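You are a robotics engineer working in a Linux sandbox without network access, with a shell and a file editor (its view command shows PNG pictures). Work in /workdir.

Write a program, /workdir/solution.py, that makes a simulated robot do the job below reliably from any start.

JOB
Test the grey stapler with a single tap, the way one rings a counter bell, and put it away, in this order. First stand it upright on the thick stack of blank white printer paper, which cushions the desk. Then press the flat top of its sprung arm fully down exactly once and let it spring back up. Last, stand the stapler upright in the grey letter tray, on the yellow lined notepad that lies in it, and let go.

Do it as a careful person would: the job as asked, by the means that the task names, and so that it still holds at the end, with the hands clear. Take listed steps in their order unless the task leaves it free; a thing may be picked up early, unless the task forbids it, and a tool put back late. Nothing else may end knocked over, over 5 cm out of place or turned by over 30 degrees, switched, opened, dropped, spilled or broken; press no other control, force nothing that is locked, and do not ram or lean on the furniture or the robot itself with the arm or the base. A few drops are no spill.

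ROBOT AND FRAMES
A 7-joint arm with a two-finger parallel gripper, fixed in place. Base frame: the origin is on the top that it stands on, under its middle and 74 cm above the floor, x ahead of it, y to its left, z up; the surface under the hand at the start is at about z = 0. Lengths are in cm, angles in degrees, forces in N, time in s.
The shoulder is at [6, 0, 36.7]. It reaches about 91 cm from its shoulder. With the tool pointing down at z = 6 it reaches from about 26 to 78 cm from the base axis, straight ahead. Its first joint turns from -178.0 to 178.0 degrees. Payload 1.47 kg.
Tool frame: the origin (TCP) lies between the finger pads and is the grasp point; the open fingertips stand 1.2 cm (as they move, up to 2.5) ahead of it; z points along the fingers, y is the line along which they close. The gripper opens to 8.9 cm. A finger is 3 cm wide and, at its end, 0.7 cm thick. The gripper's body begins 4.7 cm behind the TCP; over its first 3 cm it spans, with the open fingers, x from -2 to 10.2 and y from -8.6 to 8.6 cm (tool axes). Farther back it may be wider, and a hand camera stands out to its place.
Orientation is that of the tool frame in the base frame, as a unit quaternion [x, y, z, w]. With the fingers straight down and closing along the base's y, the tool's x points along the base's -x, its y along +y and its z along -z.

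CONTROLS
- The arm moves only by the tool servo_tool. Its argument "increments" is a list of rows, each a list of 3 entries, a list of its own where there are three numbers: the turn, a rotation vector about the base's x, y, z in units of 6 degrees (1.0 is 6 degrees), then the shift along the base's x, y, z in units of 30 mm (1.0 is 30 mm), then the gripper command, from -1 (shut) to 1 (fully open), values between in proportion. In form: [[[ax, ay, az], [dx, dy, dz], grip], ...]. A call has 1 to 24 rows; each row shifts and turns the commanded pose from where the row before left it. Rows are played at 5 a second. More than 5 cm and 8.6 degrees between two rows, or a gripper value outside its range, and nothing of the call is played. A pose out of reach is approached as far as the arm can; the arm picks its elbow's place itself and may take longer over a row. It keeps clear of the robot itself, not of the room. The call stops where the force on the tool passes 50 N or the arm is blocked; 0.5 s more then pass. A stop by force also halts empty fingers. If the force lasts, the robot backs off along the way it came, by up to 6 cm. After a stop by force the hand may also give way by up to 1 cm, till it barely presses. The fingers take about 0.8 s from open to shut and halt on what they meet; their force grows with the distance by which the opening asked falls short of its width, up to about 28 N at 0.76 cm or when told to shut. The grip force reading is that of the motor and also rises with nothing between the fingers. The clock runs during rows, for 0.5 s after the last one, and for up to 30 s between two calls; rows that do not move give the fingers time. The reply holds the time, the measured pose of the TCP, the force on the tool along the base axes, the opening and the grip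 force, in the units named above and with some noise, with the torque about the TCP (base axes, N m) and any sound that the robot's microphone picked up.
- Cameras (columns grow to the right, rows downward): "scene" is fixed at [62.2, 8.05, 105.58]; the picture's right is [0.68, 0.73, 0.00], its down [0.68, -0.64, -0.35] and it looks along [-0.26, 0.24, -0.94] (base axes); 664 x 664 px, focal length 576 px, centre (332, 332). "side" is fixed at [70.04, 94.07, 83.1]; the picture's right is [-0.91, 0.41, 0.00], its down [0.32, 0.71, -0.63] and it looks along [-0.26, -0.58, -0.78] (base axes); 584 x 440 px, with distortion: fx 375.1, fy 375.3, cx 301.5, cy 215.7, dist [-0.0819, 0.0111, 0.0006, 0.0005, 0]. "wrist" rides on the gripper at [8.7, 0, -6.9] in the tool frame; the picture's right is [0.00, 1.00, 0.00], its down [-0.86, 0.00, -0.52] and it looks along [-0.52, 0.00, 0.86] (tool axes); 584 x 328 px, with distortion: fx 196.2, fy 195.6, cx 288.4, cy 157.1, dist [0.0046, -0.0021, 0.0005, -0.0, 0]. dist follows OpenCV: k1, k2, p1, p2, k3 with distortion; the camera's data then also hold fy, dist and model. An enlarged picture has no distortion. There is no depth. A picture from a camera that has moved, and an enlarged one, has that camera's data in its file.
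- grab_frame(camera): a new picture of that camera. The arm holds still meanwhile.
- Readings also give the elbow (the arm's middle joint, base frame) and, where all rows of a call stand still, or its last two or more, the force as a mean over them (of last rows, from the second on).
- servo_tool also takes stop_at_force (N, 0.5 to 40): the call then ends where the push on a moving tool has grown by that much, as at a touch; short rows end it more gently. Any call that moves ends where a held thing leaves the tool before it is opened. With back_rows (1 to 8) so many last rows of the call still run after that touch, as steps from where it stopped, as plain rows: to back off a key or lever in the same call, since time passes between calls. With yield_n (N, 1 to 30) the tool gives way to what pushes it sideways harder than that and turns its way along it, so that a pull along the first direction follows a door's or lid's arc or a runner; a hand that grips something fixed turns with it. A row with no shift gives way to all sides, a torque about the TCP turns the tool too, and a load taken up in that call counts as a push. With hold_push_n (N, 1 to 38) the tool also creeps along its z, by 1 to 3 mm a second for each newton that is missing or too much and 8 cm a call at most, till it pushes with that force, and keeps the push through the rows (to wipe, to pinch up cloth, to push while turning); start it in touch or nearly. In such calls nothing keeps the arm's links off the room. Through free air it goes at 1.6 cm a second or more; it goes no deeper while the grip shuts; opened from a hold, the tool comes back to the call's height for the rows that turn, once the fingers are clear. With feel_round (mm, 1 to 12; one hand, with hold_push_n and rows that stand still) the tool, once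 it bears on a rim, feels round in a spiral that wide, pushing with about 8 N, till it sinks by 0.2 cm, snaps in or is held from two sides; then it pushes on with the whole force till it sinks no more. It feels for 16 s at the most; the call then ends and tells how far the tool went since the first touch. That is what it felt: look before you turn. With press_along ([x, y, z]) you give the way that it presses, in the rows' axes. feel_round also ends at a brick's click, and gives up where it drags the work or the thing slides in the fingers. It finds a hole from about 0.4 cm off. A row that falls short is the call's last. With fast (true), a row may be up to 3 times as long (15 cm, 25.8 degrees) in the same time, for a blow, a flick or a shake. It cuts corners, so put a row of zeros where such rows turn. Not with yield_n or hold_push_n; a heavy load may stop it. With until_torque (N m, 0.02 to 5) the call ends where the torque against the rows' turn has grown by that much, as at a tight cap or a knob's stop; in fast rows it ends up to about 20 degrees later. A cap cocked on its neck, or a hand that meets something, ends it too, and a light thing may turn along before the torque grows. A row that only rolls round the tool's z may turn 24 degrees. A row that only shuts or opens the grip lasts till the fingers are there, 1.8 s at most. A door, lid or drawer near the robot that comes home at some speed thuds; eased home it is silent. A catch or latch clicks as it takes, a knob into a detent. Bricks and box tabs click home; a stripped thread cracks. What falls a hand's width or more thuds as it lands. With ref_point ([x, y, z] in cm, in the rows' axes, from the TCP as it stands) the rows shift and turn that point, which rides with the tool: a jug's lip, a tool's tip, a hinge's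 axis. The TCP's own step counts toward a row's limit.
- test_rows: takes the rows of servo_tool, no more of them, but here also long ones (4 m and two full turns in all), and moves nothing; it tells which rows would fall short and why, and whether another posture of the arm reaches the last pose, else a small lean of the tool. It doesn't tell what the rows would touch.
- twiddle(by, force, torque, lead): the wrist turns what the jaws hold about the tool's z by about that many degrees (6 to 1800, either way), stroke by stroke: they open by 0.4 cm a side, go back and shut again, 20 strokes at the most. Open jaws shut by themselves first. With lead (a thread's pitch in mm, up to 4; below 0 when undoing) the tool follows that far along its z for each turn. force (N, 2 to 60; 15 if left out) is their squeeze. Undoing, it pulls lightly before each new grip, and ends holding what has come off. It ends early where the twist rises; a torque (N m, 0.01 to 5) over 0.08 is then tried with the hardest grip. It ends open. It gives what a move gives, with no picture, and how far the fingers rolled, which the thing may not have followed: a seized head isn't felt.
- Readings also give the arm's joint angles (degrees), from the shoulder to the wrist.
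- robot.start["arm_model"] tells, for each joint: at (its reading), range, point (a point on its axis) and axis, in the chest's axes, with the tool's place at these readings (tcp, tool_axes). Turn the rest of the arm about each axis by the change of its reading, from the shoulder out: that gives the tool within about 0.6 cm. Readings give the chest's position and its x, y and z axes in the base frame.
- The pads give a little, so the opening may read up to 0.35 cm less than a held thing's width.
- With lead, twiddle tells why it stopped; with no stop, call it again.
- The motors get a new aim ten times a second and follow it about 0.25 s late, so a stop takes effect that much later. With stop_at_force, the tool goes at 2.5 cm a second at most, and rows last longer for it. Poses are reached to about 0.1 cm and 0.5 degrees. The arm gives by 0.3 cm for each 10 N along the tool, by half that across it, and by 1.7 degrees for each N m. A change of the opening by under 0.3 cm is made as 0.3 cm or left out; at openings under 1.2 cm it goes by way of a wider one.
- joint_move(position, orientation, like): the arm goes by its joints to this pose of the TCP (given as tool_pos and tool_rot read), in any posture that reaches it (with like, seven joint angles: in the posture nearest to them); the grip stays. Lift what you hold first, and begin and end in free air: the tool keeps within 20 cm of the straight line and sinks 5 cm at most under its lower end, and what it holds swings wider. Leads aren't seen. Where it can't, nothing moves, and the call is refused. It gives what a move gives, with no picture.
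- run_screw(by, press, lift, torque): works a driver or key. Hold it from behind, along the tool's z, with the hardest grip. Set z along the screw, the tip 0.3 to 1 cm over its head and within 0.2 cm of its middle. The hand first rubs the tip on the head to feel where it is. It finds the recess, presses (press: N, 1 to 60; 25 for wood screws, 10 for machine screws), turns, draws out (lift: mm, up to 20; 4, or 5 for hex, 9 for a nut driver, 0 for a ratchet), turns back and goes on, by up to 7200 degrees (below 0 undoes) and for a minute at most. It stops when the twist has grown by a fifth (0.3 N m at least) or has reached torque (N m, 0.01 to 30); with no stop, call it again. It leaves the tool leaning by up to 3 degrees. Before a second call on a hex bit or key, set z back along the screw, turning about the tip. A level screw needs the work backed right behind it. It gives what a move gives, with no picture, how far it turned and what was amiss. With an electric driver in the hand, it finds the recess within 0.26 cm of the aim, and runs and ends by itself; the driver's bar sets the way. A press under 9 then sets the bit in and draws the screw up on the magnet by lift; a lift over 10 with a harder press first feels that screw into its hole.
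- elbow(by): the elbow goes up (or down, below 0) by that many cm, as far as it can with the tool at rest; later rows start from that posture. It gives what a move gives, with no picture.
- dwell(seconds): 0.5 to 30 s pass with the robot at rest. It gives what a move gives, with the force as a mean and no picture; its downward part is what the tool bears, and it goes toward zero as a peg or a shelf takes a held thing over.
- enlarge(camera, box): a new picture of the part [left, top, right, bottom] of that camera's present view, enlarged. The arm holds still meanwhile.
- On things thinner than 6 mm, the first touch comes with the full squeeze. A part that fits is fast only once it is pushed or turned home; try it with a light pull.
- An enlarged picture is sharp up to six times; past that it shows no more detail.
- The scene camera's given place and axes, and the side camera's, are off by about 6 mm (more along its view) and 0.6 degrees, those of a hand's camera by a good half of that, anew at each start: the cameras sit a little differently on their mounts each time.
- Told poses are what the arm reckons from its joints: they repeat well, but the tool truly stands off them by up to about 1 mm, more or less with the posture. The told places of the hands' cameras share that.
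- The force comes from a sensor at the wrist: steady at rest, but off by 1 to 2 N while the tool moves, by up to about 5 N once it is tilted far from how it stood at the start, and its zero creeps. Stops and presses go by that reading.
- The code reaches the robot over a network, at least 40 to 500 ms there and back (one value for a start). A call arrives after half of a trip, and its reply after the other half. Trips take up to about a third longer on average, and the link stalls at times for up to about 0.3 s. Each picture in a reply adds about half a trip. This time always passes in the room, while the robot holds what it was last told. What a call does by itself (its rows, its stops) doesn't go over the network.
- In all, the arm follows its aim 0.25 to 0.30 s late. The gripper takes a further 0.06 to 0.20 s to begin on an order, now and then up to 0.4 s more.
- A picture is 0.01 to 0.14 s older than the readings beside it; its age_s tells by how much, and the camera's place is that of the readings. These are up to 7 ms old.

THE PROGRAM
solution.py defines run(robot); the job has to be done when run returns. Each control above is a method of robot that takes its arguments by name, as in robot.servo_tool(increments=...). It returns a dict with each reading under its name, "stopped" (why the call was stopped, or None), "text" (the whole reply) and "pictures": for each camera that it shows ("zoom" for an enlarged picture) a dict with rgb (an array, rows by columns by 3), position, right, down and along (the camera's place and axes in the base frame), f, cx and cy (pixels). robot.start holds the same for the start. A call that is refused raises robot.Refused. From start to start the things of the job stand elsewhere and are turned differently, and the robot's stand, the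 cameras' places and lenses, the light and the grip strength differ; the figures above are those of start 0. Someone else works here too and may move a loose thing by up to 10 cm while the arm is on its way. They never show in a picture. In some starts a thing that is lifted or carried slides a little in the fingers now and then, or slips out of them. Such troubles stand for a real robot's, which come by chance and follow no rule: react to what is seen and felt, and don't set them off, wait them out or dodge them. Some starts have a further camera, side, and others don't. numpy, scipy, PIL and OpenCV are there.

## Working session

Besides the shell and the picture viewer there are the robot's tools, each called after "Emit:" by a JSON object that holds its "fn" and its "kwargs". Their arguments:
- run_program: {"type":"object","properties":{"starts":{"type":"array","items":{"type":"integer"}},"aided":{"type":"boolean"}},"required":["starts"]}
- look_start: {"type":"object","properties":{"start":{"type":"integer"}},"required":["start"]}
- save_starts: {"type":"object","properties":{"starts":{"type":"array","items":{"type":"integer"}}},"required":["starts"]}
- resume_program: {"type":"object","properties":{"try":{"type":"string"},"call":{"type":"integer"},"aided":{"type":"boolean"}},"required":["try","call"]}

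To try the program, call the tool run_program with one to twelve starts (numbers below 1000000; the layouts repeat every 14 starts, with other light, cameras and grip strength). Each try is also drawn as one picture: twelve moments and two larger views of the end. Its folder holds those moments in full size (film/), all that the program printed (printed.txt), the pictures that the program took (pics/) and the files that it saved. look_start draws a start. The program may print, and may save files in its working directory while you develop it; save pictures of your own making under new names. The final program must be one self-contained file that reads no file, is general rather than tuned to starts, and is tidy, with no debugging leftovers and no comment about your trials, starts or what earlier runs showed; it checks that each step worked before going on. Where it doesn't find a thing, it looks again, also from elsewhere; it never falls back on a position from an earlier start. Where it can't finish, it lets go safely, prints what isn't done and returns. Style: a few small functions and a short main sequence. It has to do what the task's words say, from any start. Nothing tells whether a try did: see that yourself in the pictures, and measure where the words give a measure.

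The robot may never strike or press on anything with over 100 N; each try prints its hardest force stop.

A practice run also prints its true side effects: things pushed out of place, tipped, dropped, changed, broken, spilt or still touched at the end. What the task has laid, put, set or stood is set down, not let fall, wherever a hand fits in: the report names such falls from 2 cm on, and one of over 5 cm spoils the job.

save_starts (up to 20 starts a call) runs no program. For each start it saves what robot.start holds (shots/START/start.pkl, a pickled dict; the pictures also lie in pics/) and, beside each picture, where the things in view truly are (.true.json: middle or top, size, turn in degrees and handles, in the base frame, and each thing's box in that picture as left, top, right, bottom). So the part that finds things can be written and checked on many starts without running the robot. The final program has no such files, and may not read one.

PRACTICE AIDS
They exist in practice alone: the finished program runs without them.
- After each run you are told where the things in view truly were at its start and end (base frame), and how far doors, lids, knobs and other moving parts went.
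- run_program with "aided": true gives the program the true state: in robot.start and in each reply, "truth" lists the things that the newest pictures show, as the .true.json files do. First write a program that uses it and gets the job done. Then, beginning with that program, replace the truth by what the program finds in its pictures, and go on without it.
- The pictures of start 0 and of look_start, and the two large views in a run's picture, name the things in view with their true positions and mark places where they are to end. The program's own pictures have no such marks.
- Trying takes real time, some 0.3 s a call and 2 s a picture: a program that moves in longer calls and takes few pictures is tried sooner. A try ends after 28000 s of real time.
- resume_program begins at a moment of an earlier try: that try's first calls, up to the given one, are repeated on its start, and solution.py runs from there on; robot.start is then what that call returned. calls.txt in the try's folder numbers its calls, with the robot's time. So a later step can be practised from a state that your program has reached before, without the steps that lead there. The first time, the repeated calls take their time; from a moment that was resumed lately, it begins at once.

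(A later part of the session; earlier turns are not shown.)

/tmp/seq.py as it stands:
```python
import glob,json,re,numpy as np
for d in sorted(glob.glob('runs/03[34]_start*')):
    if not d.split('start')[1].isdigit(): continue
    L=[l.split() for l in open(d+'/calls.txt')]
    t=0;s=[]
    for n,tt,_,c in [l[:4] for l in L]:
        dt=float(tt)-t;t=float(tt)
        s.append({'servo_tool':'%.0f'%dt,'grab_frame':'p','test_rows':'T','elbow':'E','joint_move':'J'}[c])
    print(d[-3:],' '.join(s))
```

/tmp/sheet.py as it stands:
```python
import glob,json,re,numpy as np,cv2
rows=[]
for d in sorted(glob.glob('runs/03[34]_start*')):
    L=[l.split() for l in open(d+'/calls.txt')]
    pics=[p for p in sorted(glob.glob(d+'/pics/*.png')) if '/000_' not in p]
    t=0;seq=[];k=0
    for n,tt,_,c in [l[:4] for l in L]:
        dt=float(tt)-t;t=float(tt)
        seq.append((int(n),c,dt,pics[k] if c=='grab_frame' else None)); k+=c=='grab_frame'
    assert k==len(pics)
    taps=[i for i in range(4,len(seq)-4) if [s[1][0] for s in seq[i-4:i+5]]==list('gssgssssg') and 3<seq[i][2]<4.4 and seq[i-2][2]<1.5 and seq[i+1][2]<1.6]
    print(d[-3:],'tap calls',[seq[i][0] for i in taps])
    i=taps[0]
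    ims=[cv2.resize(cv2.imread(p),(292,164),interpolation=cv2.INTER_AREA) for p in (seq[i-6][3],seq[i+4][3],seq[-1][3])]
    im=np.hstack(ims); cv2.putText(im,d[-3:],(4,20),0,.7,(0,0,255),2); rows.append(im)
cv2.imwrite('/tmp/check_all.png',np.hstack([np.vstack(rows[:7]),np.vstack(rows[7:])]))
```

Emit:
{"fn": "run_program", "kwargs": {"starts": [121,122,123,124,125,126,127]}}

```text
start 121: the program ran to its end; ended at 95 s after 69 calls; force stops 0; side effects: none; picture: runs/043_start121/film.png
truly, at the start (base frame, cm): stapler middle [37.3, 45.4, 1.6], turned -11.0 degrees; printer paper stack middle [50.9, 34.0, 0.6], turned -45.0 degrees; stapler arm middle [37.5, 45.4, 4.1], turned to -0.0 degrees (shut 0.0, open 9.0); letter tray top [67.2, 53.0, 0.4], turned -135.0 degrees
truly, at the end (base frame, cm): stapler middle [65.5, 53.8, 2.8], turned 48.0 degrees; printer paper stack middle [50.9, 34.0, 0.6], turned -45.0 degrees; stapler arm middle [65.6, 53.9, 5.3], turned to -0.0 degrees (shut 0.0, open 9.0); letter tray top [67.2, 53.0, 0.4], turned -135.0 degrees; letter tray middle [67.2, 53.0, 3.3], turned -135.0 degrees; notepad middle [66.5, 53.8, 0.8], turned -132.0 degrees; calculator middle [93.0, 54.8, 1.0], turned -127.0 degrees; control key middle [57.4, 14.8, 0.6], slid to -0.0 (shut 0.0, open 0.1); function key middle [56.1, 13.2, 0.6], slid to -0.0 (shut 0.0, open 0.1); left shift key middle [58.3, 12.9, 0.7], slid to -0.0 (shut 0.0, open 0.1); sticky notes middle [95.5, 41.0, 0.5], turned -140.0 degrees; caps lock key middle [60.0, 12.0, 0.8], slid to -0.0 (shut 0.0, open 0.1); tab key middle [61.6, 11.0, 0.9], slid to -0.0 (shut 0.0, open 0.1); letter z key middle [56.3, 10.5, 0.7], slid to -0.0 (shut 0.0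, open 0.1); grave key middle [63.4, 10.1, 1.0], slid to -0.0 (shut 0.0, open 0.1); letter a key middle [58.4, 10.0, 0.8], slid to -0.0 (shut 0.0, open 0.1)
truly, parts that move: stapler arm turns from 0 (shut) to 9 (open) degrees: -0 at the start, -0 to 0.3 on the way, -0 at the end; control key slides from 0 (shut) to 1 (open) mm: -0 at the start, -0 to -0 on the way, -0 at the end; function key slides from 0 (shut) to 1 (open) mm: -0 at the start, -0 to -0 on the way, -0 at the end; left shift key slides from 0 (shut) to 1 (open) mm: -0 at the start, -0 to -0 on the way, -0 at the end; caps lock key slides from 0 (shut) to 1 (open) mm: -0 at the start, -0 to -0 on the way, -0 at the end; tab key slides from 0 (shut) to 1 (open) mm: -0 at the start, -0 to -0 on the way, -0 at the end; letter z key slides from 0 (shut) to 1 (open) mm: -0 at the start, -0 to -0 on the way, -0 at the end; grave key slides from 0 (shut) to 1 (open) mm: -0 at the start, -0 to -0 on the way, -0 at the end

start 122: the program ran to its end; ended at 110 s after 80 calls; force stops 0; side effects: none; picture: runs/043_start122/film.png
truly, at the start (base frame, cm): stapler middle [22.1, 27.3, 1.6], turned -76.0 degrees; printer paper stack middle [48.6, 28.3, 0.6], turned -140.0 degrees; stapler arm middle [22.1, 27.2, 4.1], turned to -0.0 degrees (shut 0.0, open 9.0); letter tray top [63.6, 49.5, 0.4], turned -135.0 degrees; booklet middle [44.2, 2.8, 0.7], its own corners [[35.0, -5.8, 0.3], [35.7, -6.1, 0.5], [40.5, 14.4, 0.1], [39.8, 14.6, 0.0]], 52% lying open; letter z key middle [52.8, 6.9, 0.7], slid to -0.0 (shut 0.0, open 0.1); control key middle [53.9, 11.3, 0.6], slid to -0.0 (shut 0.0, open 0.1); note sheet middle [43.9, 1.2, 0.9], its own corners [[35.1, -5.2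, 0.3], [48.0, -8.9, 1.2], [52.7, 7.6, 1.2], [39.8, 11.3, 0.1]], 100% lying open; left shift key middle [54.7, 9.3, 0.7], slid to -0.0 (shut 0.0, open 0.1); letter s key middle [53.6, 5.0, 0.8], slid to -0.0 (shut 0.0, open 0.1); letter d key middle [52.4, 3.5, 0.8], slid to -0.0 (shut 0.0, open 0.1); letter a key middle [54.8, 6.5, 0.8], slid to -0.0 (shut 0.0, open 0.1); letter f key middle [51.2, 2.1, 0.8], slid to -0.0 (shut 0.0, open 0.1); caps lock key middle [56.5, 8.5, 0.8], slid to -0.0 (shut 0.0, open 0.1); letter e key middle [54.2, 2.7, 0.9], slid to -0.0 (shut 0.0, open 0.1); letter w key middle [55.4, 4.2, 0.9], slid to -0.0 (shut 0.0, open 0.1)
truly, at the end (base frame, cm): stapler middle [62.4, 50.9, 2.8], turned -132.0 degrees; printer paper stack middle [48.7, 28.3, 0.6], turned -140.0 degrees; stapler arm middle [62.3, 50.8, 5.3], turned to -0.0 degrees (shut 0.0, open 9.0); letter tray top [63.6, 49.5, 0.4], turned -135.0 degrees; letter tray middle [63.6, 49.5, 3.3], turned -135.0 degrees; notepad middle [62.9, 50.2, 0.8], turned -132.0 degrees; calculator middle [89.4, 51.3, 1.0], turned -127.0 degrees; control key middle [53.9, 11.3, 0.6], slid to -0.0 (shut 0.0, open 0.1); sticky notes middle [91.9, 37.5, 0.5], turned -140.0 degrees; left shift key middle [54.7, 9.3, 0.7], slid to -0.0 (shut 0.0, open 0.1); caps lock key middle [56.5, 8.5, 0.8], slid to -0.0 (shut 0.0, open 0.1); tab key middle [58.1, 7.4, 0.9], slid to -0.0 (shut 0.0, open 0.1); letter z key middle [52.8, 6.9, 0.7], slid to -0.0 (shut 0.0, open 0.1); grave key middle [59.9, 6.6, 1.0], slid to -0.0 (shut 0.0, open 0.1); letter a key middle [54.8, 6.5, 0.8], slid to -0.0 (shut 0.0, open 0.1); top desk pedestal drawer middle [65.2, 40.8, -23.7], slid to 0.0 (shut 0.0, open 45.5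)
truly, parts that move: stapler arm turns from 0 (shut) to 9 (open) degrees: -0 at the start, -0 to 0.1 on the way, -0 at the end; letter z key slides from 0 (shut) to 1 (open) mm: -0 at the start, -0 to -0 on the way, -0 at the end; control key slides from 0 (shut) to 1 (open) mm: -0 at the start, -0 to -0 on the way, -0 at the end; left shift key slides from 0 (shut) to 1 (open) mm: -0 at the start, -0 to -0 on the way, -0 at the end; letter s key slides from 0 (shut) to 1 (open) mm: -0 at the start, -0 to -0 on the way, -0 at the end; letter d key slides from 0 (shut) to 1 (open) mm: -0 at the start, -0 to -0 on the way, -0 at the end; letter a key slides from 0 (shut) to 1 (open) mm: -0 at the start, -0 to -0 on the way, -0 at the end; letter f key slides from 0 (shut) to 1 (open) mm: -0 at the start, -0 to -0 on the way, -0 at the end

start 123: the program ran to its end; ended at 100 s after 73 calls; force stops 0; side effects: none; picture: runs/043_start123/film.png
truly, at the start (base frame, cm): stapler middle [29.8, 40.9, 1.6], turned 43.0 degrees; printer paper stack middle [37.0, 28.4, 0.6], turned 135.0 degrees; stapler arm middle [29.9, 41.0, 4.1], turned to -0.0 degrees (shut 0.0, open 9.0); letter tray top [60.1, 53.0, 0.4], turned -135.0 degrees; note sheet middle [40.4, 4.7, 0.9], its own corners [[31.5, -1.7, 0.3], [44.5, -5.4, 1.2], [49.2, 11.1, 1.2], [36.3, 14.8, 0.1]], 100% lying open; booklet middle [40.7, 6.3, 0.7], its own corners [[31.4, -2.3, 0.3], [32.2, -2.5, 0.5], [36.9, 17.9, 0.0], [36.2, 18.1, 0.0]], 52% lying open; letter f key middle [47.6, 5.6, 0.8], slid to -0.0 (shut 0.0, open 0.1); letter d key middle [48.9, 7.1, 0.8], slid to -0.0 (shut 0.0, open 0.1); letter z key middle [49.2, 10.5, 0.7], slid to -0.0 (shut 0.0, open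 0.1); letter t key middle [48.2, 3.3, 0.9], slid to -0.0 (shut 0.0, open 0.1); letter s key middle [50.1, 8.5, 0.8], slid to -0.0 (shut 0.0, open 0.1); letter r key middle [49.4, 4.8, 0.9], slid to -0.0 (shut 0.0, open 0.1); letter y key middle [47.0, 1.9, 0.9], slid to -0.0 (shut 0.0, open 0.1); letter e key middle [50.6, 6.2, 0.9], slid to -0.0 (shut 0.0, open 0.1); function key middle [49.0, 13.2, 0.6], slid to -0.0 (shut 0.0, open 0.1); letter a key middle [51.3, 10.0, 0.8], slid to -0.0 (shut 0.0, open 0.1)
truly, at the end (base frame, cm): stapler middle [58.9, 54.5, 2.8], turned 48.0 degrees; printer paper stack middle [37.0, 28.4, 0.6], turned 135.0 degrees; stapler arm middle [59.0, 54.6, 5.3], turned to -0.0 degrees (shut 0.0, open 9.0); letter tray top [60.1, 53.1, 0.4], turned -135.0 degrees; letter tray middle [60.1, 53.1, 3.3], turned -135.0 degrees; notepad middle [59.4, 53.8, 0.8], turned -132.0 degrees; calculator middle [85.9, 54.8, 1.0], turned -127.0 degrees; control key middle [50.3, 14.8, 0.6], slid to -0.0 (shut 0.0, open 0.1); sticky notes middle [88.4, 41.0, 0.5], turned -140.0 degrees; function key middle [49.0, 13.2, 0.6], slid to -0.0 (shut 0.0, open 0.1); left shift key middle [51.2, 12.9, 0.7], slid to -0.0 (shut 0.0, open 0.1); caps lock key middle [53.0, 12.0, 0.8], slid to -0.0 (shut 0.0, open 0.1); tab key middle [54.6, 11.0, 0.9], slid to -0.0 (shut 0.0, open 0.1); grave key middle [56.3, 10.1, 1.0], slid to -0.0 (shut 0.0, open 0.1); letter z key middle [49.2, 10.5, 0.7], slid to -0.0 (shut 0.0, open 0.1); letter a key middle [51.3, 10.0, 0.8], slid to -0.0 (shut 0.0, open 0.1)
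truly, parts that move: stapler arm turns from 0 (shut) to 9 (open) degrees: -0 at the start, -0 to 0.8 on the way, -0 at the end; letter f key slides from 0 (shut) to 1 (open) mm: -0 at the start, -0 to -0 on the way, -0 at the end; letter d key slides from 0 (shut) to 1 (open) mm: -0 at the start, -0 to -0 on the way, -0 at the end; letter z key slides from 0 (shut) to 1 (open) mm: -0 at the start, -0 to -0 on the way, -0 at the end; letter t key slides from 0 (shut) to 1 (open) mm: -0 at the start, -0 to -0 on the way, -0 at the end; letter s key slides from 0 (shut) to 1 (open) mm: -0 at the start, -0 to -0 on the way, -0 at the end; letter r key slides from 0 (shut) to 1 (open) mm: -0 at the start, -0 to -0 on the way, -0 at the end; letter y key slides from 0 (shut) to 1 (open) mm: -0 at the start, -0 to -0 on the way, -0 at the end

start 124: the program ran to its end; ended at 92 s after 69 calls; force stops 0; side effects: none; picture: runs/043_start124/film.png
truly, at the start (base frame, cm): stapler middle [32.2, 40.2, 1.6], turned 11.0 degrees; printer paper stack middle [50.9, 34.0, 0.6], turned -45.0 degrees; stapler arm middle [32.3, 40.3, 4.1], turned to -0.0 degrees (shut 0.0, open 9.0); letter tray top [67.2, 53.0, 0.4], turned -135.0 degrees; note sheet middle [47.4, 4.7, 0.9], its own corners [[38.6, -1.7, 0.3], [51.5, -5.4, 1.2], [56.3, 11.1, 1.2], [43.3, 14.8, 0.1]], 100% lying open; booklet middle [47.8, 6.3, 0.7], its own corners [[38.5, -2.3, 0.3], [39.3, -2.5, 0.5], [44.0, 17.9, 0.1], [43.3, 18.1, 0.0]], 52% lying open; right arrow key middle [41.3, -4.5, 0.6], slid to -0.0 (shut 0.0, open 0.1); up arrow key middle [44.1, -4.1, 0.7], slid to -0.0 (shut 0.0, open 0.1); letter f key middle [54.7, 5.6, 0.8], slid to -0.0 (shut 0.0, open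 0.1); right shift key middle [42.8, -5.8, 0.7], slid to -0.0 (shut 0.0, open 0.1); function key middle [56.1, 13.2, 0.6], slid to -0.0 (shut 0.0, open 0.1); quote key middle [46.2, -4.6, 0.8], slid to -0.0 (shut 0.0, open 0.1); letter z key middle [56.3, 10.5, 0.7], slid to -0.0 (shut 0.0, open 0.1); letter d key middle [55.9, 7.1, 0.8], slid to -0.0 (shut 0.0, open 0.1); letter y key middle [54.0, 1.9, 0.9], slid to -0.0 (shut 0.0, open 0.1); keyboard middle [52.7, 2.3, 0.5], turned -130.0 degrees
truly, at the end (base frame, cm): stapler middle [65.7, 53.7, 2.8], turned 47.0 degrees; printer paper stack middle [50.9, 34.0, 0.6], turned -45.0 degrees; stapler arm middle [65.8, 53.8, 5.3], turned to -0.0 degrees (shut 0.0, open 9.0); letter tray top [67.2, 53.0, 0.4], turned -135.0 degrees; letter tray middle [67.2, 53.0, 3.3], turned -135.0 degrees; notepad middle [66.5, 53.8, 0.8], turned -132.0 degrees; control key middle [57.4, 14.8, 0.6], slid to -0.0 (shut 0.0, open 0.1); calculator middle [93.0, 54.8, 1.0], turned -127.0 degrees; function key middle [56.1, 13.2, 0.6], slid to -0.0 (shut 0.0, open 0.1); left shift key middle [58.3, 12.9, 0.7], slid to -0.0 (shut 0.0, open 0.1); sticky notes middle [95.5, 41.0, 0.5], turned -140.0 degrees; caps lock key middle [60.0, 12.0, 0.8], slid to -0.0 (shut 0.0, open 0.1); tab key middle [61.6, 11.0, 0.9], slid to -0.0 (shut 0.0, open 0.1); letter z key middle [56.3, 10.5, 0.7], slid to -0.0 (shut 0.0, open 0.1); grave key middle [63.4, 10.1, 1.0], slid to -0.0 (shut 0.0, open 0.1); letter a key middle [58.4, 10.0, 0.8], slid to -0.0 (shut 0.0, open 0.1)
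truly, parts that move: stapler arm turns from 0 (shut) to 9 (open) degrees: -0 at the start, -0 to 0.5 on the way, -0 at the end; right arrow key slides from 0 (shut) to 1 (open) mm: -0 at the start, -0 to -0 on the way, -0 at the end; up arrow key slides from 0 (shut) to 1 (open) mm: -0 at the start, -0 to -0 on the way, -0 at the end; letter f key slides from 0 (shut) to 1 (open) mm: -0 at the start, -0 to -0 on the way, -0 at the end; right shift key slides from 0 (shut) to 1 (open) mm: -0 at the start, -0 to -0 on the way, -0 at the end; function key slides from 0 (shut) to 1 (open) mm: -0 at the start, -0 to -0 on the way, -0 at the end; quote key slides from 0 (shut) to 1 (open) mm: -0 at the start, -0 to -0 on the way, -0 at the end; letter z key slides from 0 (shut) to 1 (open) mm: -0 at the start, -0 to -0 on the way, -0 at the end

start 125: the program ran to its end; ended at 106 s after 74 calls; force stops 0; side effects: none; picture: runs/043_start125/film.png
truly, at the start (base frame, cm): stapler middle [36.1, 52.9, 1.6], turned 23.0 degrees; printer paper stack middle [41.0, 37.3, 0.6], turned 138.0 degrees; stapler arm middle [36.2, 53.0, 4.1], turned to -0.0 degrees (shut 0.0, open 9.0); letter tray top [63.6, 56.6, 0.4], turned -135.0 degrees; booklet middle [44.2, 9.8, 0.7], its own corners [[35.0, 1.2, 0.3], [35.7, 1.0, 0.5], [40.5, 21.5, 0.1], [39.8, 21.7, 0.0]], 52% lying open; note sheet middle [43.9, 8.3, 0.9], its own corners [[35.1, 1.8, 0.3], [48.0, -1.8, 1.2], [52.7, 14.7, 1.2], [39.8, 18.4, 0.1]], 100% lying open; function key middle [52.5, 16.7, 0.6], slid to -0.0 (shut 0.0, open 0.1); letter z key middle [52.8, 14.0, 0.7], slid to -0.0 (shut 0.0, open 0.1); control key middle [53.9, 18.3, 0.6], slid to -0.0 (shut 0.0, open 0.1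); letter f key middle [51.2, 9.2, 0.8], slid to -0.0 (shut 0.0, open 0.1); letter d key middle [52.4, 10.6, 0.8], slid to -0.0 (shut 0.0, open 0.1); left shift key middle [54.7, 16.4, 0.7], slid to -0.0 (shut 0.0, open 0.1); letter s key middle [53.6, 12.1, 0.8], slid to -0.0 (shut 0.0, open 0.1); letter a key middle [54.8, 13.5, 0.8], slid to -0.0 (shut 0.0, open 0.1); letter t key middle [51.7, 6.8, 0.9], slid to -0.0 (shut 0.0, open 0.1); letter y key middle [50.5, 5.4, 0.9], slid to -0.0 (shut 0.0, open 0.1)
truly, at the end (base frame, cm): stapler middle [62.2, 57.4, 2.8], turned 48.0 degrees; printer paper stack middle [41.0, 37.4, 0.6], turned 138.0 degrees; stapler arm middle [62.3, 57.5, 5.3], turned to -0.0 degrees (shut 0.0, open 9.0); letter tray top [63.6, 56.6, 0.4], turned -135.0 degrees; letter tray middle [63.6, 56.6, 3.3], turned -135.0 degrees; notepad middle [62.9, 57.3, 0.8], turned -132.0 degrees; calculator middle [89.4, 58.4, 1.0], turned -127.0 degrees; control key middle [53.9, 18.3, 0.6], slid to -0.0 (shut 0.0, open 0.1); function key middle [52.5, 16.7, 0.6], slid to -0.0 (shut 0.0, open 0.1); left shift key middle [54.7, 16.4, 0.7], slid to -0.0 (shut 0.0, open 0.1); sticky notes middle [91.9, 44.6, 0.5], turned -140.0 degrees; caps lock key middle [56.5, 15.5, 0.8], slid to -0.0 (shut 0.0, open 0.1); tab key middle [58.1, 14.5, 0.9], slid to -0.0 (shut 0.0, open 0.1); letter z key middle [52.8, 14.0, 0.7], slid to -0.0 (shut 0.0, open 0.1); grave key middle [59.9, 13.7, 1.0], slid to -0.0 (shut 0.0, open 0.1); letter a key middle [54.8, 13.5, 0.8], slid to -0.0 (shut 0.0, open 0.1)
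truly, parts that move: stapler arm turns from 0 (shut) to 9 (open) degrees: -0 at the start, -0 to 0.7 on the way, -0 at the end; function key slides from 0 (shut) to 1 (open) mm: -0 at the start, -0 to -0 on the way, -0 at the end; letter z key slides from 0 (shut) to 1 (open) mm: -0 at the start, -0 to -0 on the way, -0 at the end; control key slides from 0 (shut) to 1 (open) mm: -0 at the start, -0 to -0 on the way, -0 at the end; letter f key slides from 0 (shut) to 1 (open) mm: -0 at the start, -0 to -0 on the way, -0 at the end; letter d key slides from 0 (shut) to 1 (open) mm: -0 at the start, -0 to -0 on the way, -0 at the end; left shift key slides from 0 (shut) to 1 (open) mm: -0 at the start, -0 to -0 on the way, -0 at the end; letter s key slides from 0 (shut) to 1 (open) mm: -0 at the start, -0 to -0 on the way, -0 at the end

start 126: the program ran to its end; ended at 89 s after 69 calls; force stops 0; side effects: none; picture: runs/043_start126/film.png
truly, at the start (base frame, cm): stapler middle [33.6, 22.4, 1.6], turned 55.0 degrees; printer paper stack middle [46.8, 39.2, 0.6], turned -120.0 degrees; stapler arm middle [33.7, 22.5, 4.1], turned to -0.0 degrees (shut 0.0, open 9.0); letter tray top [67.2, 53.0, 0.4], turned -135.0 degrees; control key middle [57.4, 14.8, 0.6], slid to -0.0 (shut 0.0, open 0.1); function key middle [56.1, 13.2, 0.6], slid to -0.0 (shut 0.0, open 0.1); left shift key middle [58.3, 12.9, 0.7], slid to -0.0 (shut 0.0, open 0.1); letter z key middle [56.3, 10.5, 0.7], slid to -0.0 (shut 0.0, open 0.1); caps lock key middle [60.0, 12.0, 0.8], slid to -0.0 (shut 0.0, open 0.1); booklet middle [47.8, 6.3, 0.7], its own corners [[38.5, -2.3, 0.3], [39.3, -2.5, 0.5], [44.0, 17.9, 0.1], [43.3, 18.1, 0.0]], 52% lying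 open; letter a key middle [58.4, 10.0, 0.8], slid to -0.0 (shut 0.0, open 0.1); letter s key middle [57.1, 8.5, 0.8], slid to -0.0 (shut 0.0, open 0.1); note sheet middle [47.4, 4.7, 0.9], its own corners [[38.6, -1.7, 0.3], [51.5, -5.4, 1.2], [56.3, 11.1, 1.2], [43.3, 14.8, 0.1]], 100% lying open; tab key middle [61.6, 11.0, 0.9], slid to -0.0 (shut 0.0, open 0.1); letter d key middle [55.9, 7.1, 0.8], slid to -0.0 (shut 0.0, open 0.1); letter q key middle [60.1, 9.2, 0.9], slid to -0.0 (shut 0.0, open 0.1)
truly, at the end (base frame, cm): stapler middle [65.9, 53.9, 2.8], turned 48.0 degrees; printer paper stack middle [46.8, 39.2, 0.6], turned -120.0 degrees; stapler arm middle [66.0, 54.0, 5.3], turned to -0.0 degrees (shut 0.0, open 9.0); letter tray top [67.2, 53.1, 0.4], turned -135.0 degrees; letter tray middle [67.2, 53.1, 3.3], turned -135.0 degrees; notepad middle [66.5, 53.8, 0.8], turned -132.0 degrees; calculator middle [93.0, 54.8, 1.0], turned -127.0 degrees; control key middle [57.4, 14.8, 0.6], slid to -0.0 (shut 0.0, open 0.1); function key middle [56.1, 13.2, 0.6], slid to -0.0 (shut 0.0, open 0.1); left shift key middle [58.3, 12.9, 0.7], slid to -0.0 (shut 0.0, open 0.1); sticky notes middle [95.5, 41.0, 0.5], turned -140.0 degrees; caps lock key middle [60.0, 12.0, 0.8], slid to -0.0 (shut 0.0, open 0.1); tab key middle [61.6, 11.0, 0.9], slid to -0.0 (shut 0.0, open 0.1); letter z key middle [56.3, 10.5, 0.7], slid to -0.0 (shut 0.0, open 0.1); grave key middle [63.4, 10.1, 1.0], slid to -0.0 (shut 0.0, open 0.1); letter a key middle [58.4, 10.0, 0.8], slid to -0.0 (shut 0.0, open 0.1)
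truly, parts that move: stapler arm turns from 0 (shut) to 9 (open) degrees: -0 at the start, -0 to -0 on the way, -0 at the end; control key slides from 0 (shut) to 1 (open) mm: -0 at the start, -0 to -0 on the way, -0 at the end; function key slides from 0 (shut) to 1 (open) mm: -0 at the start, -0 to -0 on the way, -0 at the end; left shift key slides from 0 (shut) to 1 (open) mm: -0 at the start, -0 to -0 on the way, -0 at the end; letter z key slides from 0 (shut) to 1 (open) mm: -0 at the start, -0 to -0 on the way, -0 at the end; caps lock key slides from 0 (shut) to 1 (open) mm: -0 at the start, -0 to -0 on the way, -0 at the end; letter a key slides from 0 (shut) to 1 (open) mm: -0 at the start, -0 to -0 on the way, -0 at the end; letter s key slides from 0 (shut) to 1 (open) mm: -0 at the start, -0 to -0 on the way, -0 at the end

start 127: the program ran to its end; ended at 120 s after 81 calls; force stops 0; side effects: none; picture: runs/043_start127/film.png
truly, at the start (base frame, cm): stapler middle [24.5, 29.6, 1.6], turned -54.0 degrees; printer paper stack middle [43.8, 33.9, 0.6], turned -45.0 degrees; stapler arm middle [24.6, 29.5, 4.1], turned to -0.0 degrees (shut 0.0, open 9.0); letter tray top [60.1, 53.0, 0.4], turned -135.0 degrees; letter y key middle [47.0, 1.9, 0.9], slid to -0.0 (shut 0.0, open 0.1); number seven key middle [47.8, -0.1, 1.0], slid to -0.0 (shut 0.0, open 0.1); number six key middle [49.0, 1.4, 1.0], slid to -0.0 (shut 0.0, open 0.1); letter u key middle [45.8, 0.4, 0.9], slid to -0.0 (shut 0.0, open 0.1); letter t key middle [48.2, 3.3, 0.9], slid to -0.0 (shut 0.0, open 0.1); f-six key middle [49.6, -0.3, 1.1], slid to -0.0 (shut 0.0, open 0.1); number eight key middle [46.6, -1.6, 1.0], slid to -0.0 (shut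 0.0, open 0.1); number five key middle [50.3, 2.8, 1.0], slid to -0.0 (shut 0.0, open 0.1); f-seven key middle [48.4, -1.8, 1.1], slid to -0.0 (shut 0.0, open 0.1); f-five key middle [50.8, 1.1, 1.1], slid to -0.0 (shut 0.0, open 0.1); letter r key middle [49.4, 4.8, 0.9], slid to -0.0 (shut 0.0, open 0.1); letter f key middle [47.6, 5.6, 0.8], slid to -0.0 (shut 0.0, open 0.1)
truly, at the end (base frame, cm): stapler middle [58.4, 54.8, 2.8], turned -132.0 degrees; printer paper stack middle [43.8, 34.0, 0.6], turned -45.0 degrees; stapler arm middle [58.3, 54.7, 5.3], turned to -0.0 degrees (shut 0.0, open 9.0); letter tray top [60.1, 53.0, 0.4], turned -135.0 degrees; letter tray middle [60.1, 53.0, 3.3], turned -135.0 degrees; notepad middle [59.4, 53.8, 0.8], turned -132.0 degrees; calculator middle [85.9, 54.8, 1.0], turned -127.0 degrees; control key middle [50.3, 14.8, 0.6], slid to -0.0 (shut 0.0, open 0.1); sticky notes middle [88.4, 41.0, 0.5], turned -140.0 degrees; function key middle [49.0, 13.2, 0.6], slid to -0.0 (shut 0.0, open 0.1); left shift key middle [51.2, 12.9, 0.7], slid to -0.0 (shut 0.0, open 0.1); caps lock key middle [53.0, 12.0, 0.8], slid to -0.0 (shut 0.0, open 0.1); tab key middle [54.6, 11.0, 0.9], slid to -0.0 (shut 0.0, open 0.1); letter z key middle [49.2, 10.5, 0.7], slid to -0.0 (shut 0.0, open 0.1); grave key middle [56.3, 10.1, 1.0], slid to -0.0 (shut 0.0, open 0.1); letter a key middle [51.3, 10.0, 0.8], slid to -0.0 (shut 0.0, open 0.1)
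truly, parts that move: stapler arm turns from 0 (shut) to 9 (open) degrees: -0 at the start, -0 to 0.1 on the way, -0 at the end; letter y key slides from 0 (shut) to 1 (open) mm: -0 at the start, -0 to -0 on the way, -0 at the end; number seven key slides from 0 (shut) to 1 (open) mm: -0 at the start, -0 to -0 on the way, -0 at the end; number six key slides from 0 (shut) to 1 (open) mm: -0 at the start, -0 to -0 on the way, -0 at the end; letter u key slides from 0 (shut) to 1 (open) mm: -0 at the start, -0 to -0 on the way, -0 at the end; letter t key slides from 0 (shut) to 1 (open) mm: -0 at the start, -0 to -0 on the way, -0 at the end; f-six key slides from 0 (shut) to 1 (open) mm: -0 at the start, -0 to -0 on the way, -0 at the end; number eight key slides from 0 (shut) to 1 (open) mm: -0 at the start, -0 to -0 on the way, -0 at the end
```

```bash
cd /workdir; for d in runs/04[23]_start*; do echo -n "${d: -3}:$(wc -c < $d/printed.txt) "; cat $d/printed.txt; done; echo; sed -i 's/03\[34\]_start/04[23]_start/' /tmp/seq.py /tmp/sheet.py; python3 /tmp/seq.py; sed -i 's/ims=\[cv2.resize(cv2.imread(p),(292,164),interpolation=cv2.INTER_AREA) for p in (seq\[i-6\]\[3\],seq\[i+4\]\[3\],seq\[-1\]\[3\])\]/ims=[cv2.resize(cv2.imread(p),(292,164),interpolation=cv2.INTER_AREA) for p in (seq[i-6][3],seq[i+6][3],seq[-1][3])]/' /tmp/sheet.py; python3 /tmp/sheet.py | tr '\n' ';'
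```

```text
114:0 115:0 116:0 117:0 118:0 119:0 120:0 121:0 122:0 123:0 124:0 125:0 126:0 127:0 
114 1 p 4 p p p p 4 p p p p 4 p p p p 3 p 2 T 2 p 3 2 2 p 2 p T 2 p 5 p 2 p 2 p 3 p 5 1 2 2 p 2 p 2 p 2 1 p 4 1 2 3 p 3 p T 3 p 6 p 2 p 1 p 3 p 2 p 3 p 6 5 1 2 3 p 3 p
115 1 p 6 1 E J p p p p 5 p p p p 2 p p p p 2 p 2 T 2 p 5 p 2 p 2 p 3 p 5 1 2 2 p 3 p 2 p 2 1 p 4 1 2 3 p 3 p T 3 p 6 p 2 p 2 p 3 p 6 5 1 2 2 p 2 p
116 1 p 4 p p p p 4 p p p p 2 p p p p 2 p 2 T 2 p 2 2 p T 2 p 5 p 2 p 2 p 4 p 5 1 2 2 p 3 p 3 p 2 1 p 4 1 1 3 p 3 p T 3 p 5 p 2 p 2 p 3 p 6 4 1 1 2 2 p 2 p
117 1 p 6 1 E J p p p p 4 p p p p 2 p p p p 3 p 2 T 2 p 5 p 2 p 2 p 3 p 5 1 2 2 p 2 p 2 p 2 1 p 4 1 1 2 p 2 p T 2 p 5 p 2 p 2 p 3 p 6 5 2 2 3 p 2 p
118 1 p 3 p p p p 5 p p p p 4 p p p p 3 p 1 T 2 p 5 p 2 p 1 p 3 p 5 1 2 2 p 2 p 2 p 2 1 p 3 1 1 2 p 3 p T 2 p 5 p 2 p 1 p 2 p 1 p 3 p 6 5 1 2 3 p 2 p
119 1 p 6 p p p p 4 p p p p 4 p 3 p 2 p p p p 3 p p p p 2 p 2 T 2 p 5 p 2 p 2 p 2 p 5 1 2 2 p 2 p 2 p 2 1 p 4 1 2 3 p 3 p T 2 p 5 p 2 p 1 p 2 p 2 p 3 p 6 5 1 2 3 p 3 p
120 1 p 4 p p p p 5 p p p p 3 p p p p 3 p 2 T 2 p 5 p 2 p 2 p 3 p 5 2 2 2 p 2 p 3 p 3 1 p 4 2 2 2 p 3 p T 3 p 5 p 2 p 2 p 4 p 6 5 1 2 2 p 2 p
121 1 p 4 p p p p 4 p p p p 2 p p p p 2 p 2 T 2 p 5 p 2 p 2 p 3 p 5 1 2 2 p 3 p 2 p 2 1 p 4 1 2 3 p 2 p T 3 p 5 p 2 p 2 p 3 p 6 5 1 2 2 p 2 p
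122 1 p 6 E J p p p p 4 p p p p 2 p p p p 3 p 1 T 2 p 4 1 2 p 1 p T 2 p 5 p 2 p 2 p 3 p 5 1 2 2 p 3 p 3 p 2 1 p 3 1 1 3 p 3 p T 3 p 5 p 2 p 2 p 4 p 6 5 1 2 3 p 3 p
123 1 p 6 p p p p 4 p p p p 3 p p p p 3 p 2 T 2 p 5 p 2 p 1 p 2 p 5 1 2 2 p 2 p 2 p 2 1 p 3 1 2 3 p 3 p T 2 p 5 p 2 p 1 p 2 p 2 p 3 p 6 5 1 2 3 p 2 p
124 1 p 5 p p p p 4 p p p p 2 p p p p 4 p 2 T 2 p 5 p 2 p 1 p 3 p 5 1 2 2 p 2 p 2 p 2 1 p 3 1 1 2 p 2 p T 2 p 4 p 2 p 2 p 3 p 6 5 1 2 2 p 2 p
125 1 p 5 p p p p 4 p p p p 3 p p p p 2 p 2 T 2 p 5 p 2 p 2 p 3 p 6 5 1 2 2 p 2 p 2 p 2 1 p 3 1 2 3 p 3 p T 2 p 5 p 2 p 1 p 2 p 2 p 3 p 6 5 1 2 3 p 2 p
126 1 p 5 p p p p 3 p p p p 2 p p p p 3 p 1 T 2 p 5 p 2 p 1 p 3 p 5 1 2 2 p 2 p 2 p 2 1 p 3 1 1 2 p 3 p T 2 p 4 p 2 p 2 p 3 p 6 5 1 2 2 p 2 p
127 1 p 6 1 E J p p p p 5 p p p p 3 p p p p 4 p 2 T 2 p 3 2 2 p 2 p T 2 p 5 p 2 p 2 p 3 p 5 1 2 2 p 2 p 2 p 2 1 p 4 1 2 2 p 2 p T 2 p 5 p 2 p 2 p 4 p 6 5 2 2 2 p 2 p
114 tap calls [53];115 tap calls [47];116 tap calls [50];117 tap calls [47];118 tap calls [44];119 tap calls [53];120 tap calls [];Traceback (most recent call last):
  File "/tmp/sheet.py", line 13, in <module>
    i=taps[0]
      ~~~~^^^
IndexError: list index out of range
```

```bash
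cd /workdir; sed -i 's/seq\[i+1\]\[2\]<1.6/seq[i+1][2]<2.0/; s/3<seq\[i\]\[2\]<4.4/3<seq[i][2]<4.6/' /tmp/sheet.py; python3 /tmp/sheet.py | tr '\n' ';'
cat > /tmp/odd.py <<'E'
import glob,cv2,numpy as np
rows=[]
for d in ['runs/042_start114','runs/042_start116','runs/043_start122','runs/043_start127']:
    L=[l.split() for l in open(d+'/calls.txt')]
    pics=[p for p in sorted(glob.glob(d+'/pics/*.png')) if '/000_' not in p]
    k=0;seq=[]
    for n,tt,_,c in [l[:4] for l in L]:
        seq.append((c,tt,pics[k] if c=='grab_frame' else None)); k+=c=='grab_frame'
    T=[i for i,s in enumerate(seq) if s[0]=='test_rows']
    before=[s for s in seq[:T[0]] if s[2]][-1:]
    after=[s for s in seq[T[0]:] if s[2]][:4]
    ims=[]
    for c,tt,p in before+after:
        im=cv2.resize(cv2.imread(p),(350,197),interpolation=cv2.INTER_AREA); cv2.putText(im,d[-3:]+' '+tt,(4,20),0,.6,(0,0,255),2); ims.append(im)
    rows.append(np.hstack(ims))
cv2.imwrite('/tmp/odd.png',np.vstack(rows))
E
python3 /tmp/odd.py
```

```text
114 tap calls [53];115 tap calls [47];116 tap calls [50];117 tap calls [47];118 tap calls [44];119 tap calls [53];120 tap calls [];Traceback (most recent call last):
  File "/tmp/sheet.py", line 13, in <module>
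    i=taps[0]
      ~~~~^^^
IndexError: list index out of range
```

View /tmp/check_all.png

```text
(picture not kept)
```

View /tmp/odd.png

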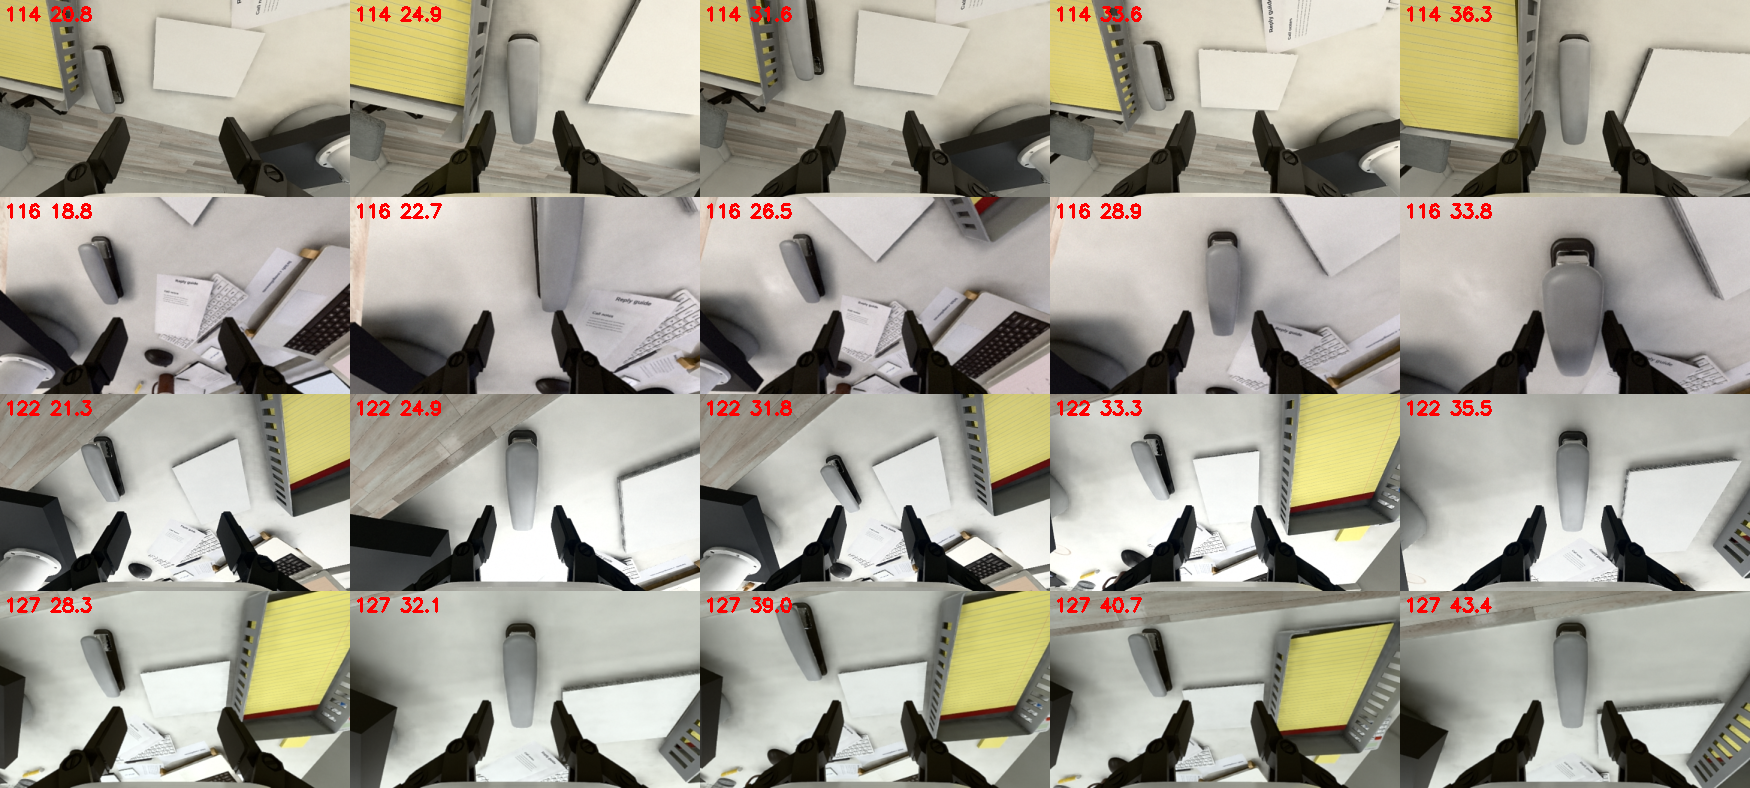

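```bash
cd /workdir; sed -n 43,50p runs/042_start120/calls.txt | tr '\n' ';'; echo; sed -i 's/ and seq\[i-2\]\[2\]<1.5 and seq\[i+1\]\[2\]<2.0//; s/3<seq\[i\]\[2\]<4.6/3<seq[i][2]<4.7 and seq[i-2][2]<1.6/; s#/tmp/check_all.png#/tmp/check_new.png#' /tmp/sheet.py; python3 /tmp/sheet.py | tr '\n' ';'
```

```text
43 61.6 s grab_frame;44 66.1 s servo_tool;45 68.1 s servo_tool;46 69.7 s servo_tool;47 71.5 s servo_tool;48 71.8 s grab_frame;49 75.0 s servo_tool;50 75.3 s grab_frame;
114 tap calls [53];115 tap calls [47];116 tap calls [50];117 tap calls [47];118 tap calls [44];119 tap calls [53];120 tap calls [44];121 tap calls [44];122 tap calls [55];123 tap calls [44];124 tap calls [44];125 tap calls [45];126 tap calls [44];127 tap calls [56];
```

View /tmp/check_new.png

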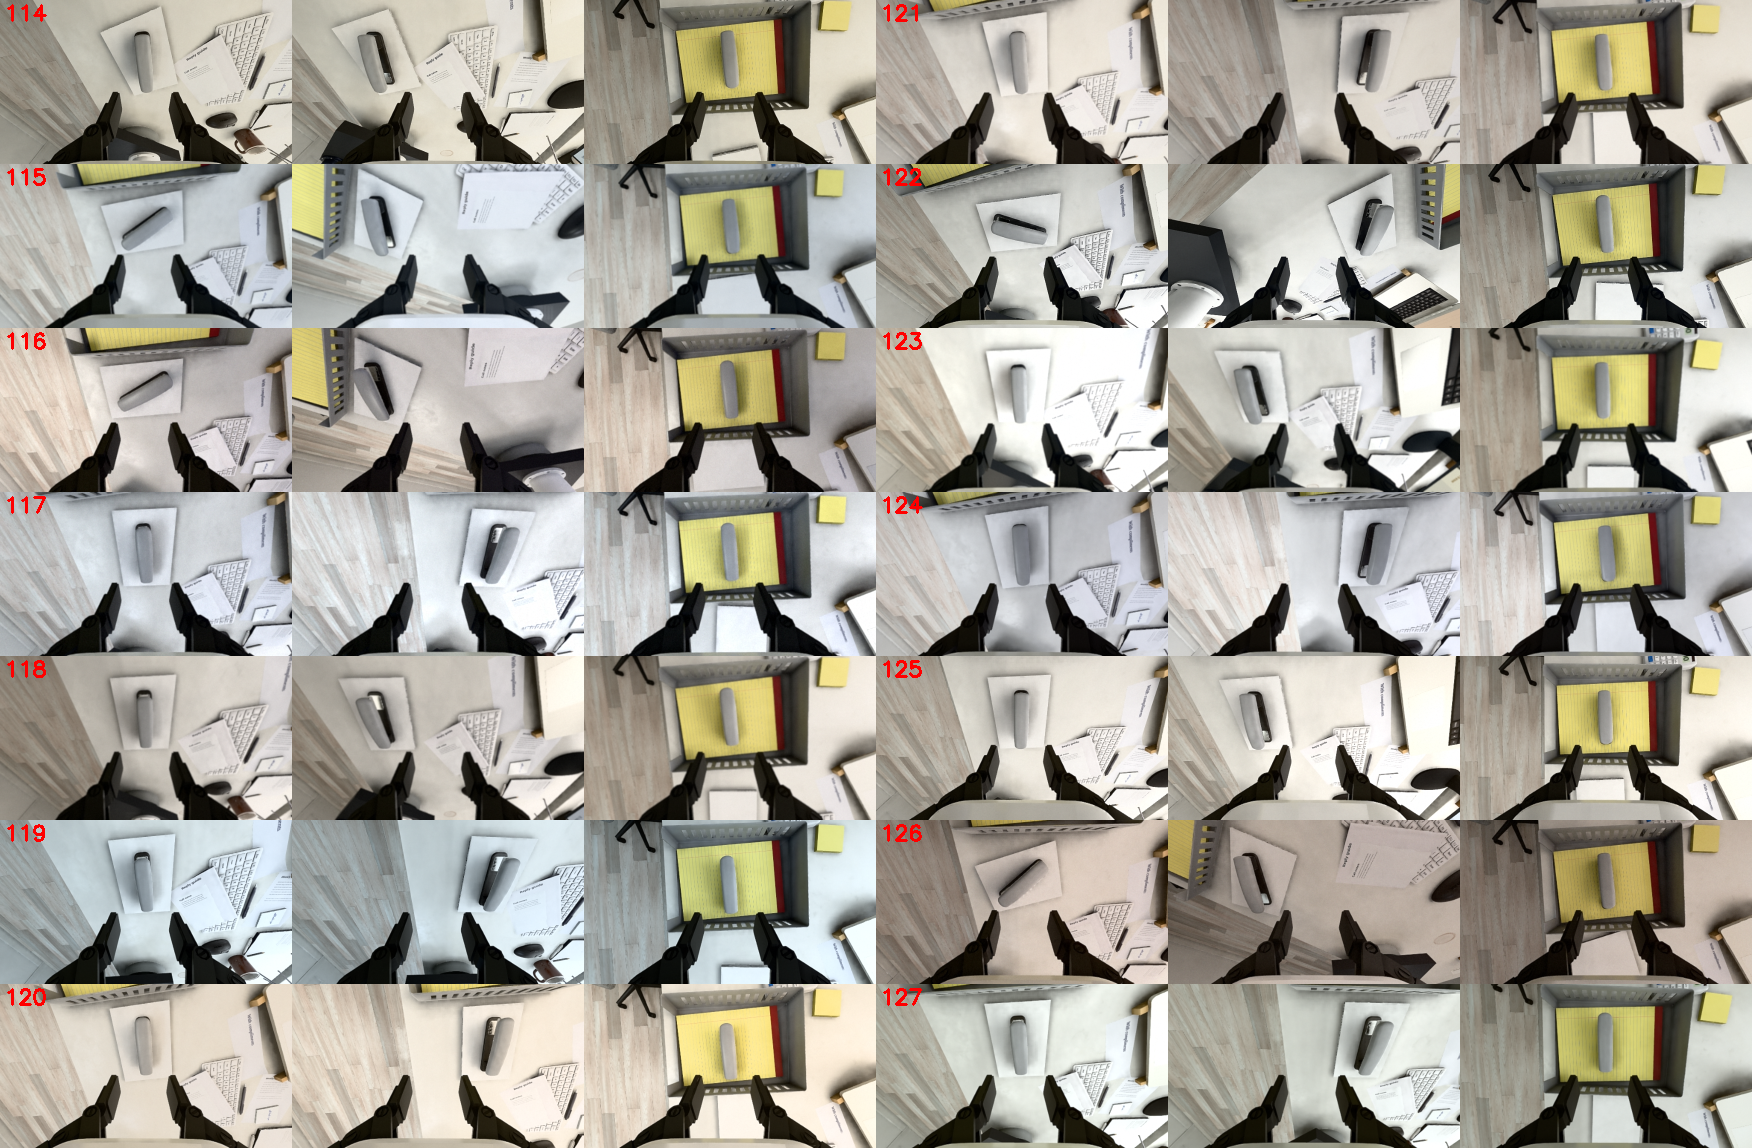

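```bash
cd /workdir; cat > /tmp/hold.py <<'E'
import glob,cv2,numpy as np
cells=[]
for d in sorted(glob.glob('runs/04[23]_start*')):
    L=[l.split() for l in open(d+'/calls.txt')]
    pics=[p for p in sorted(glob.glob(d+'/pics/*.png')) if '/000_' not in p]
    k=0;seq=[];t=0
    for n,tt,_,c in [l[:4] for l in L]:
        seq.append((c[0],float(tt)-t,pics[k] if c=='grab_frame' else None,n)); k+=c=='grab_frame'; t=float(tt)
    T=[i for i,s in enumerate(seq) if s[0]=='t']
    if len(T)>2: print(d[-3:],'first descent call',seq[T[0]+3][3])
    ims=[]
    for i in T[-2:]:
        j=i+6
        while seq[j+2][0]=='g' and seq[j+1][1]<4.3: j+=2
        ims+=[cv2.resize(cv2.imread(seq[q][2])[:,212:372],(108,222),interpolation=cv2.INTER_AREA) for q in (i+6,j)]
    im=np.hstack(ims+[np.zeros((222,6,3),np.uint8)]); cv2.putText(im,d[-3:],(4,20),0,.6,(0,0,255),2); cells.append(im)
cells+=[0*cells[0]]*2
cv2.imwrite('/tmp/hold.png',np.vstack([np.hstack(cells[r*4:r*4+4]) for r in range(4)]))
E
python3 /tmp/hold.py; cmp solution.py dev/solution_final.py && cat > solution.py <<'E'
def run(robot):
    s = robot.start
    print(str(s["stopped"])[:90], "| heard", s.get("heard"), "| pos", s["tool_pos"], "| F", s["contact_force"])
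E
```

```text
114 first descent call 24
116 first descent call 24
122 first descent call 26
127 first descent call 27
```

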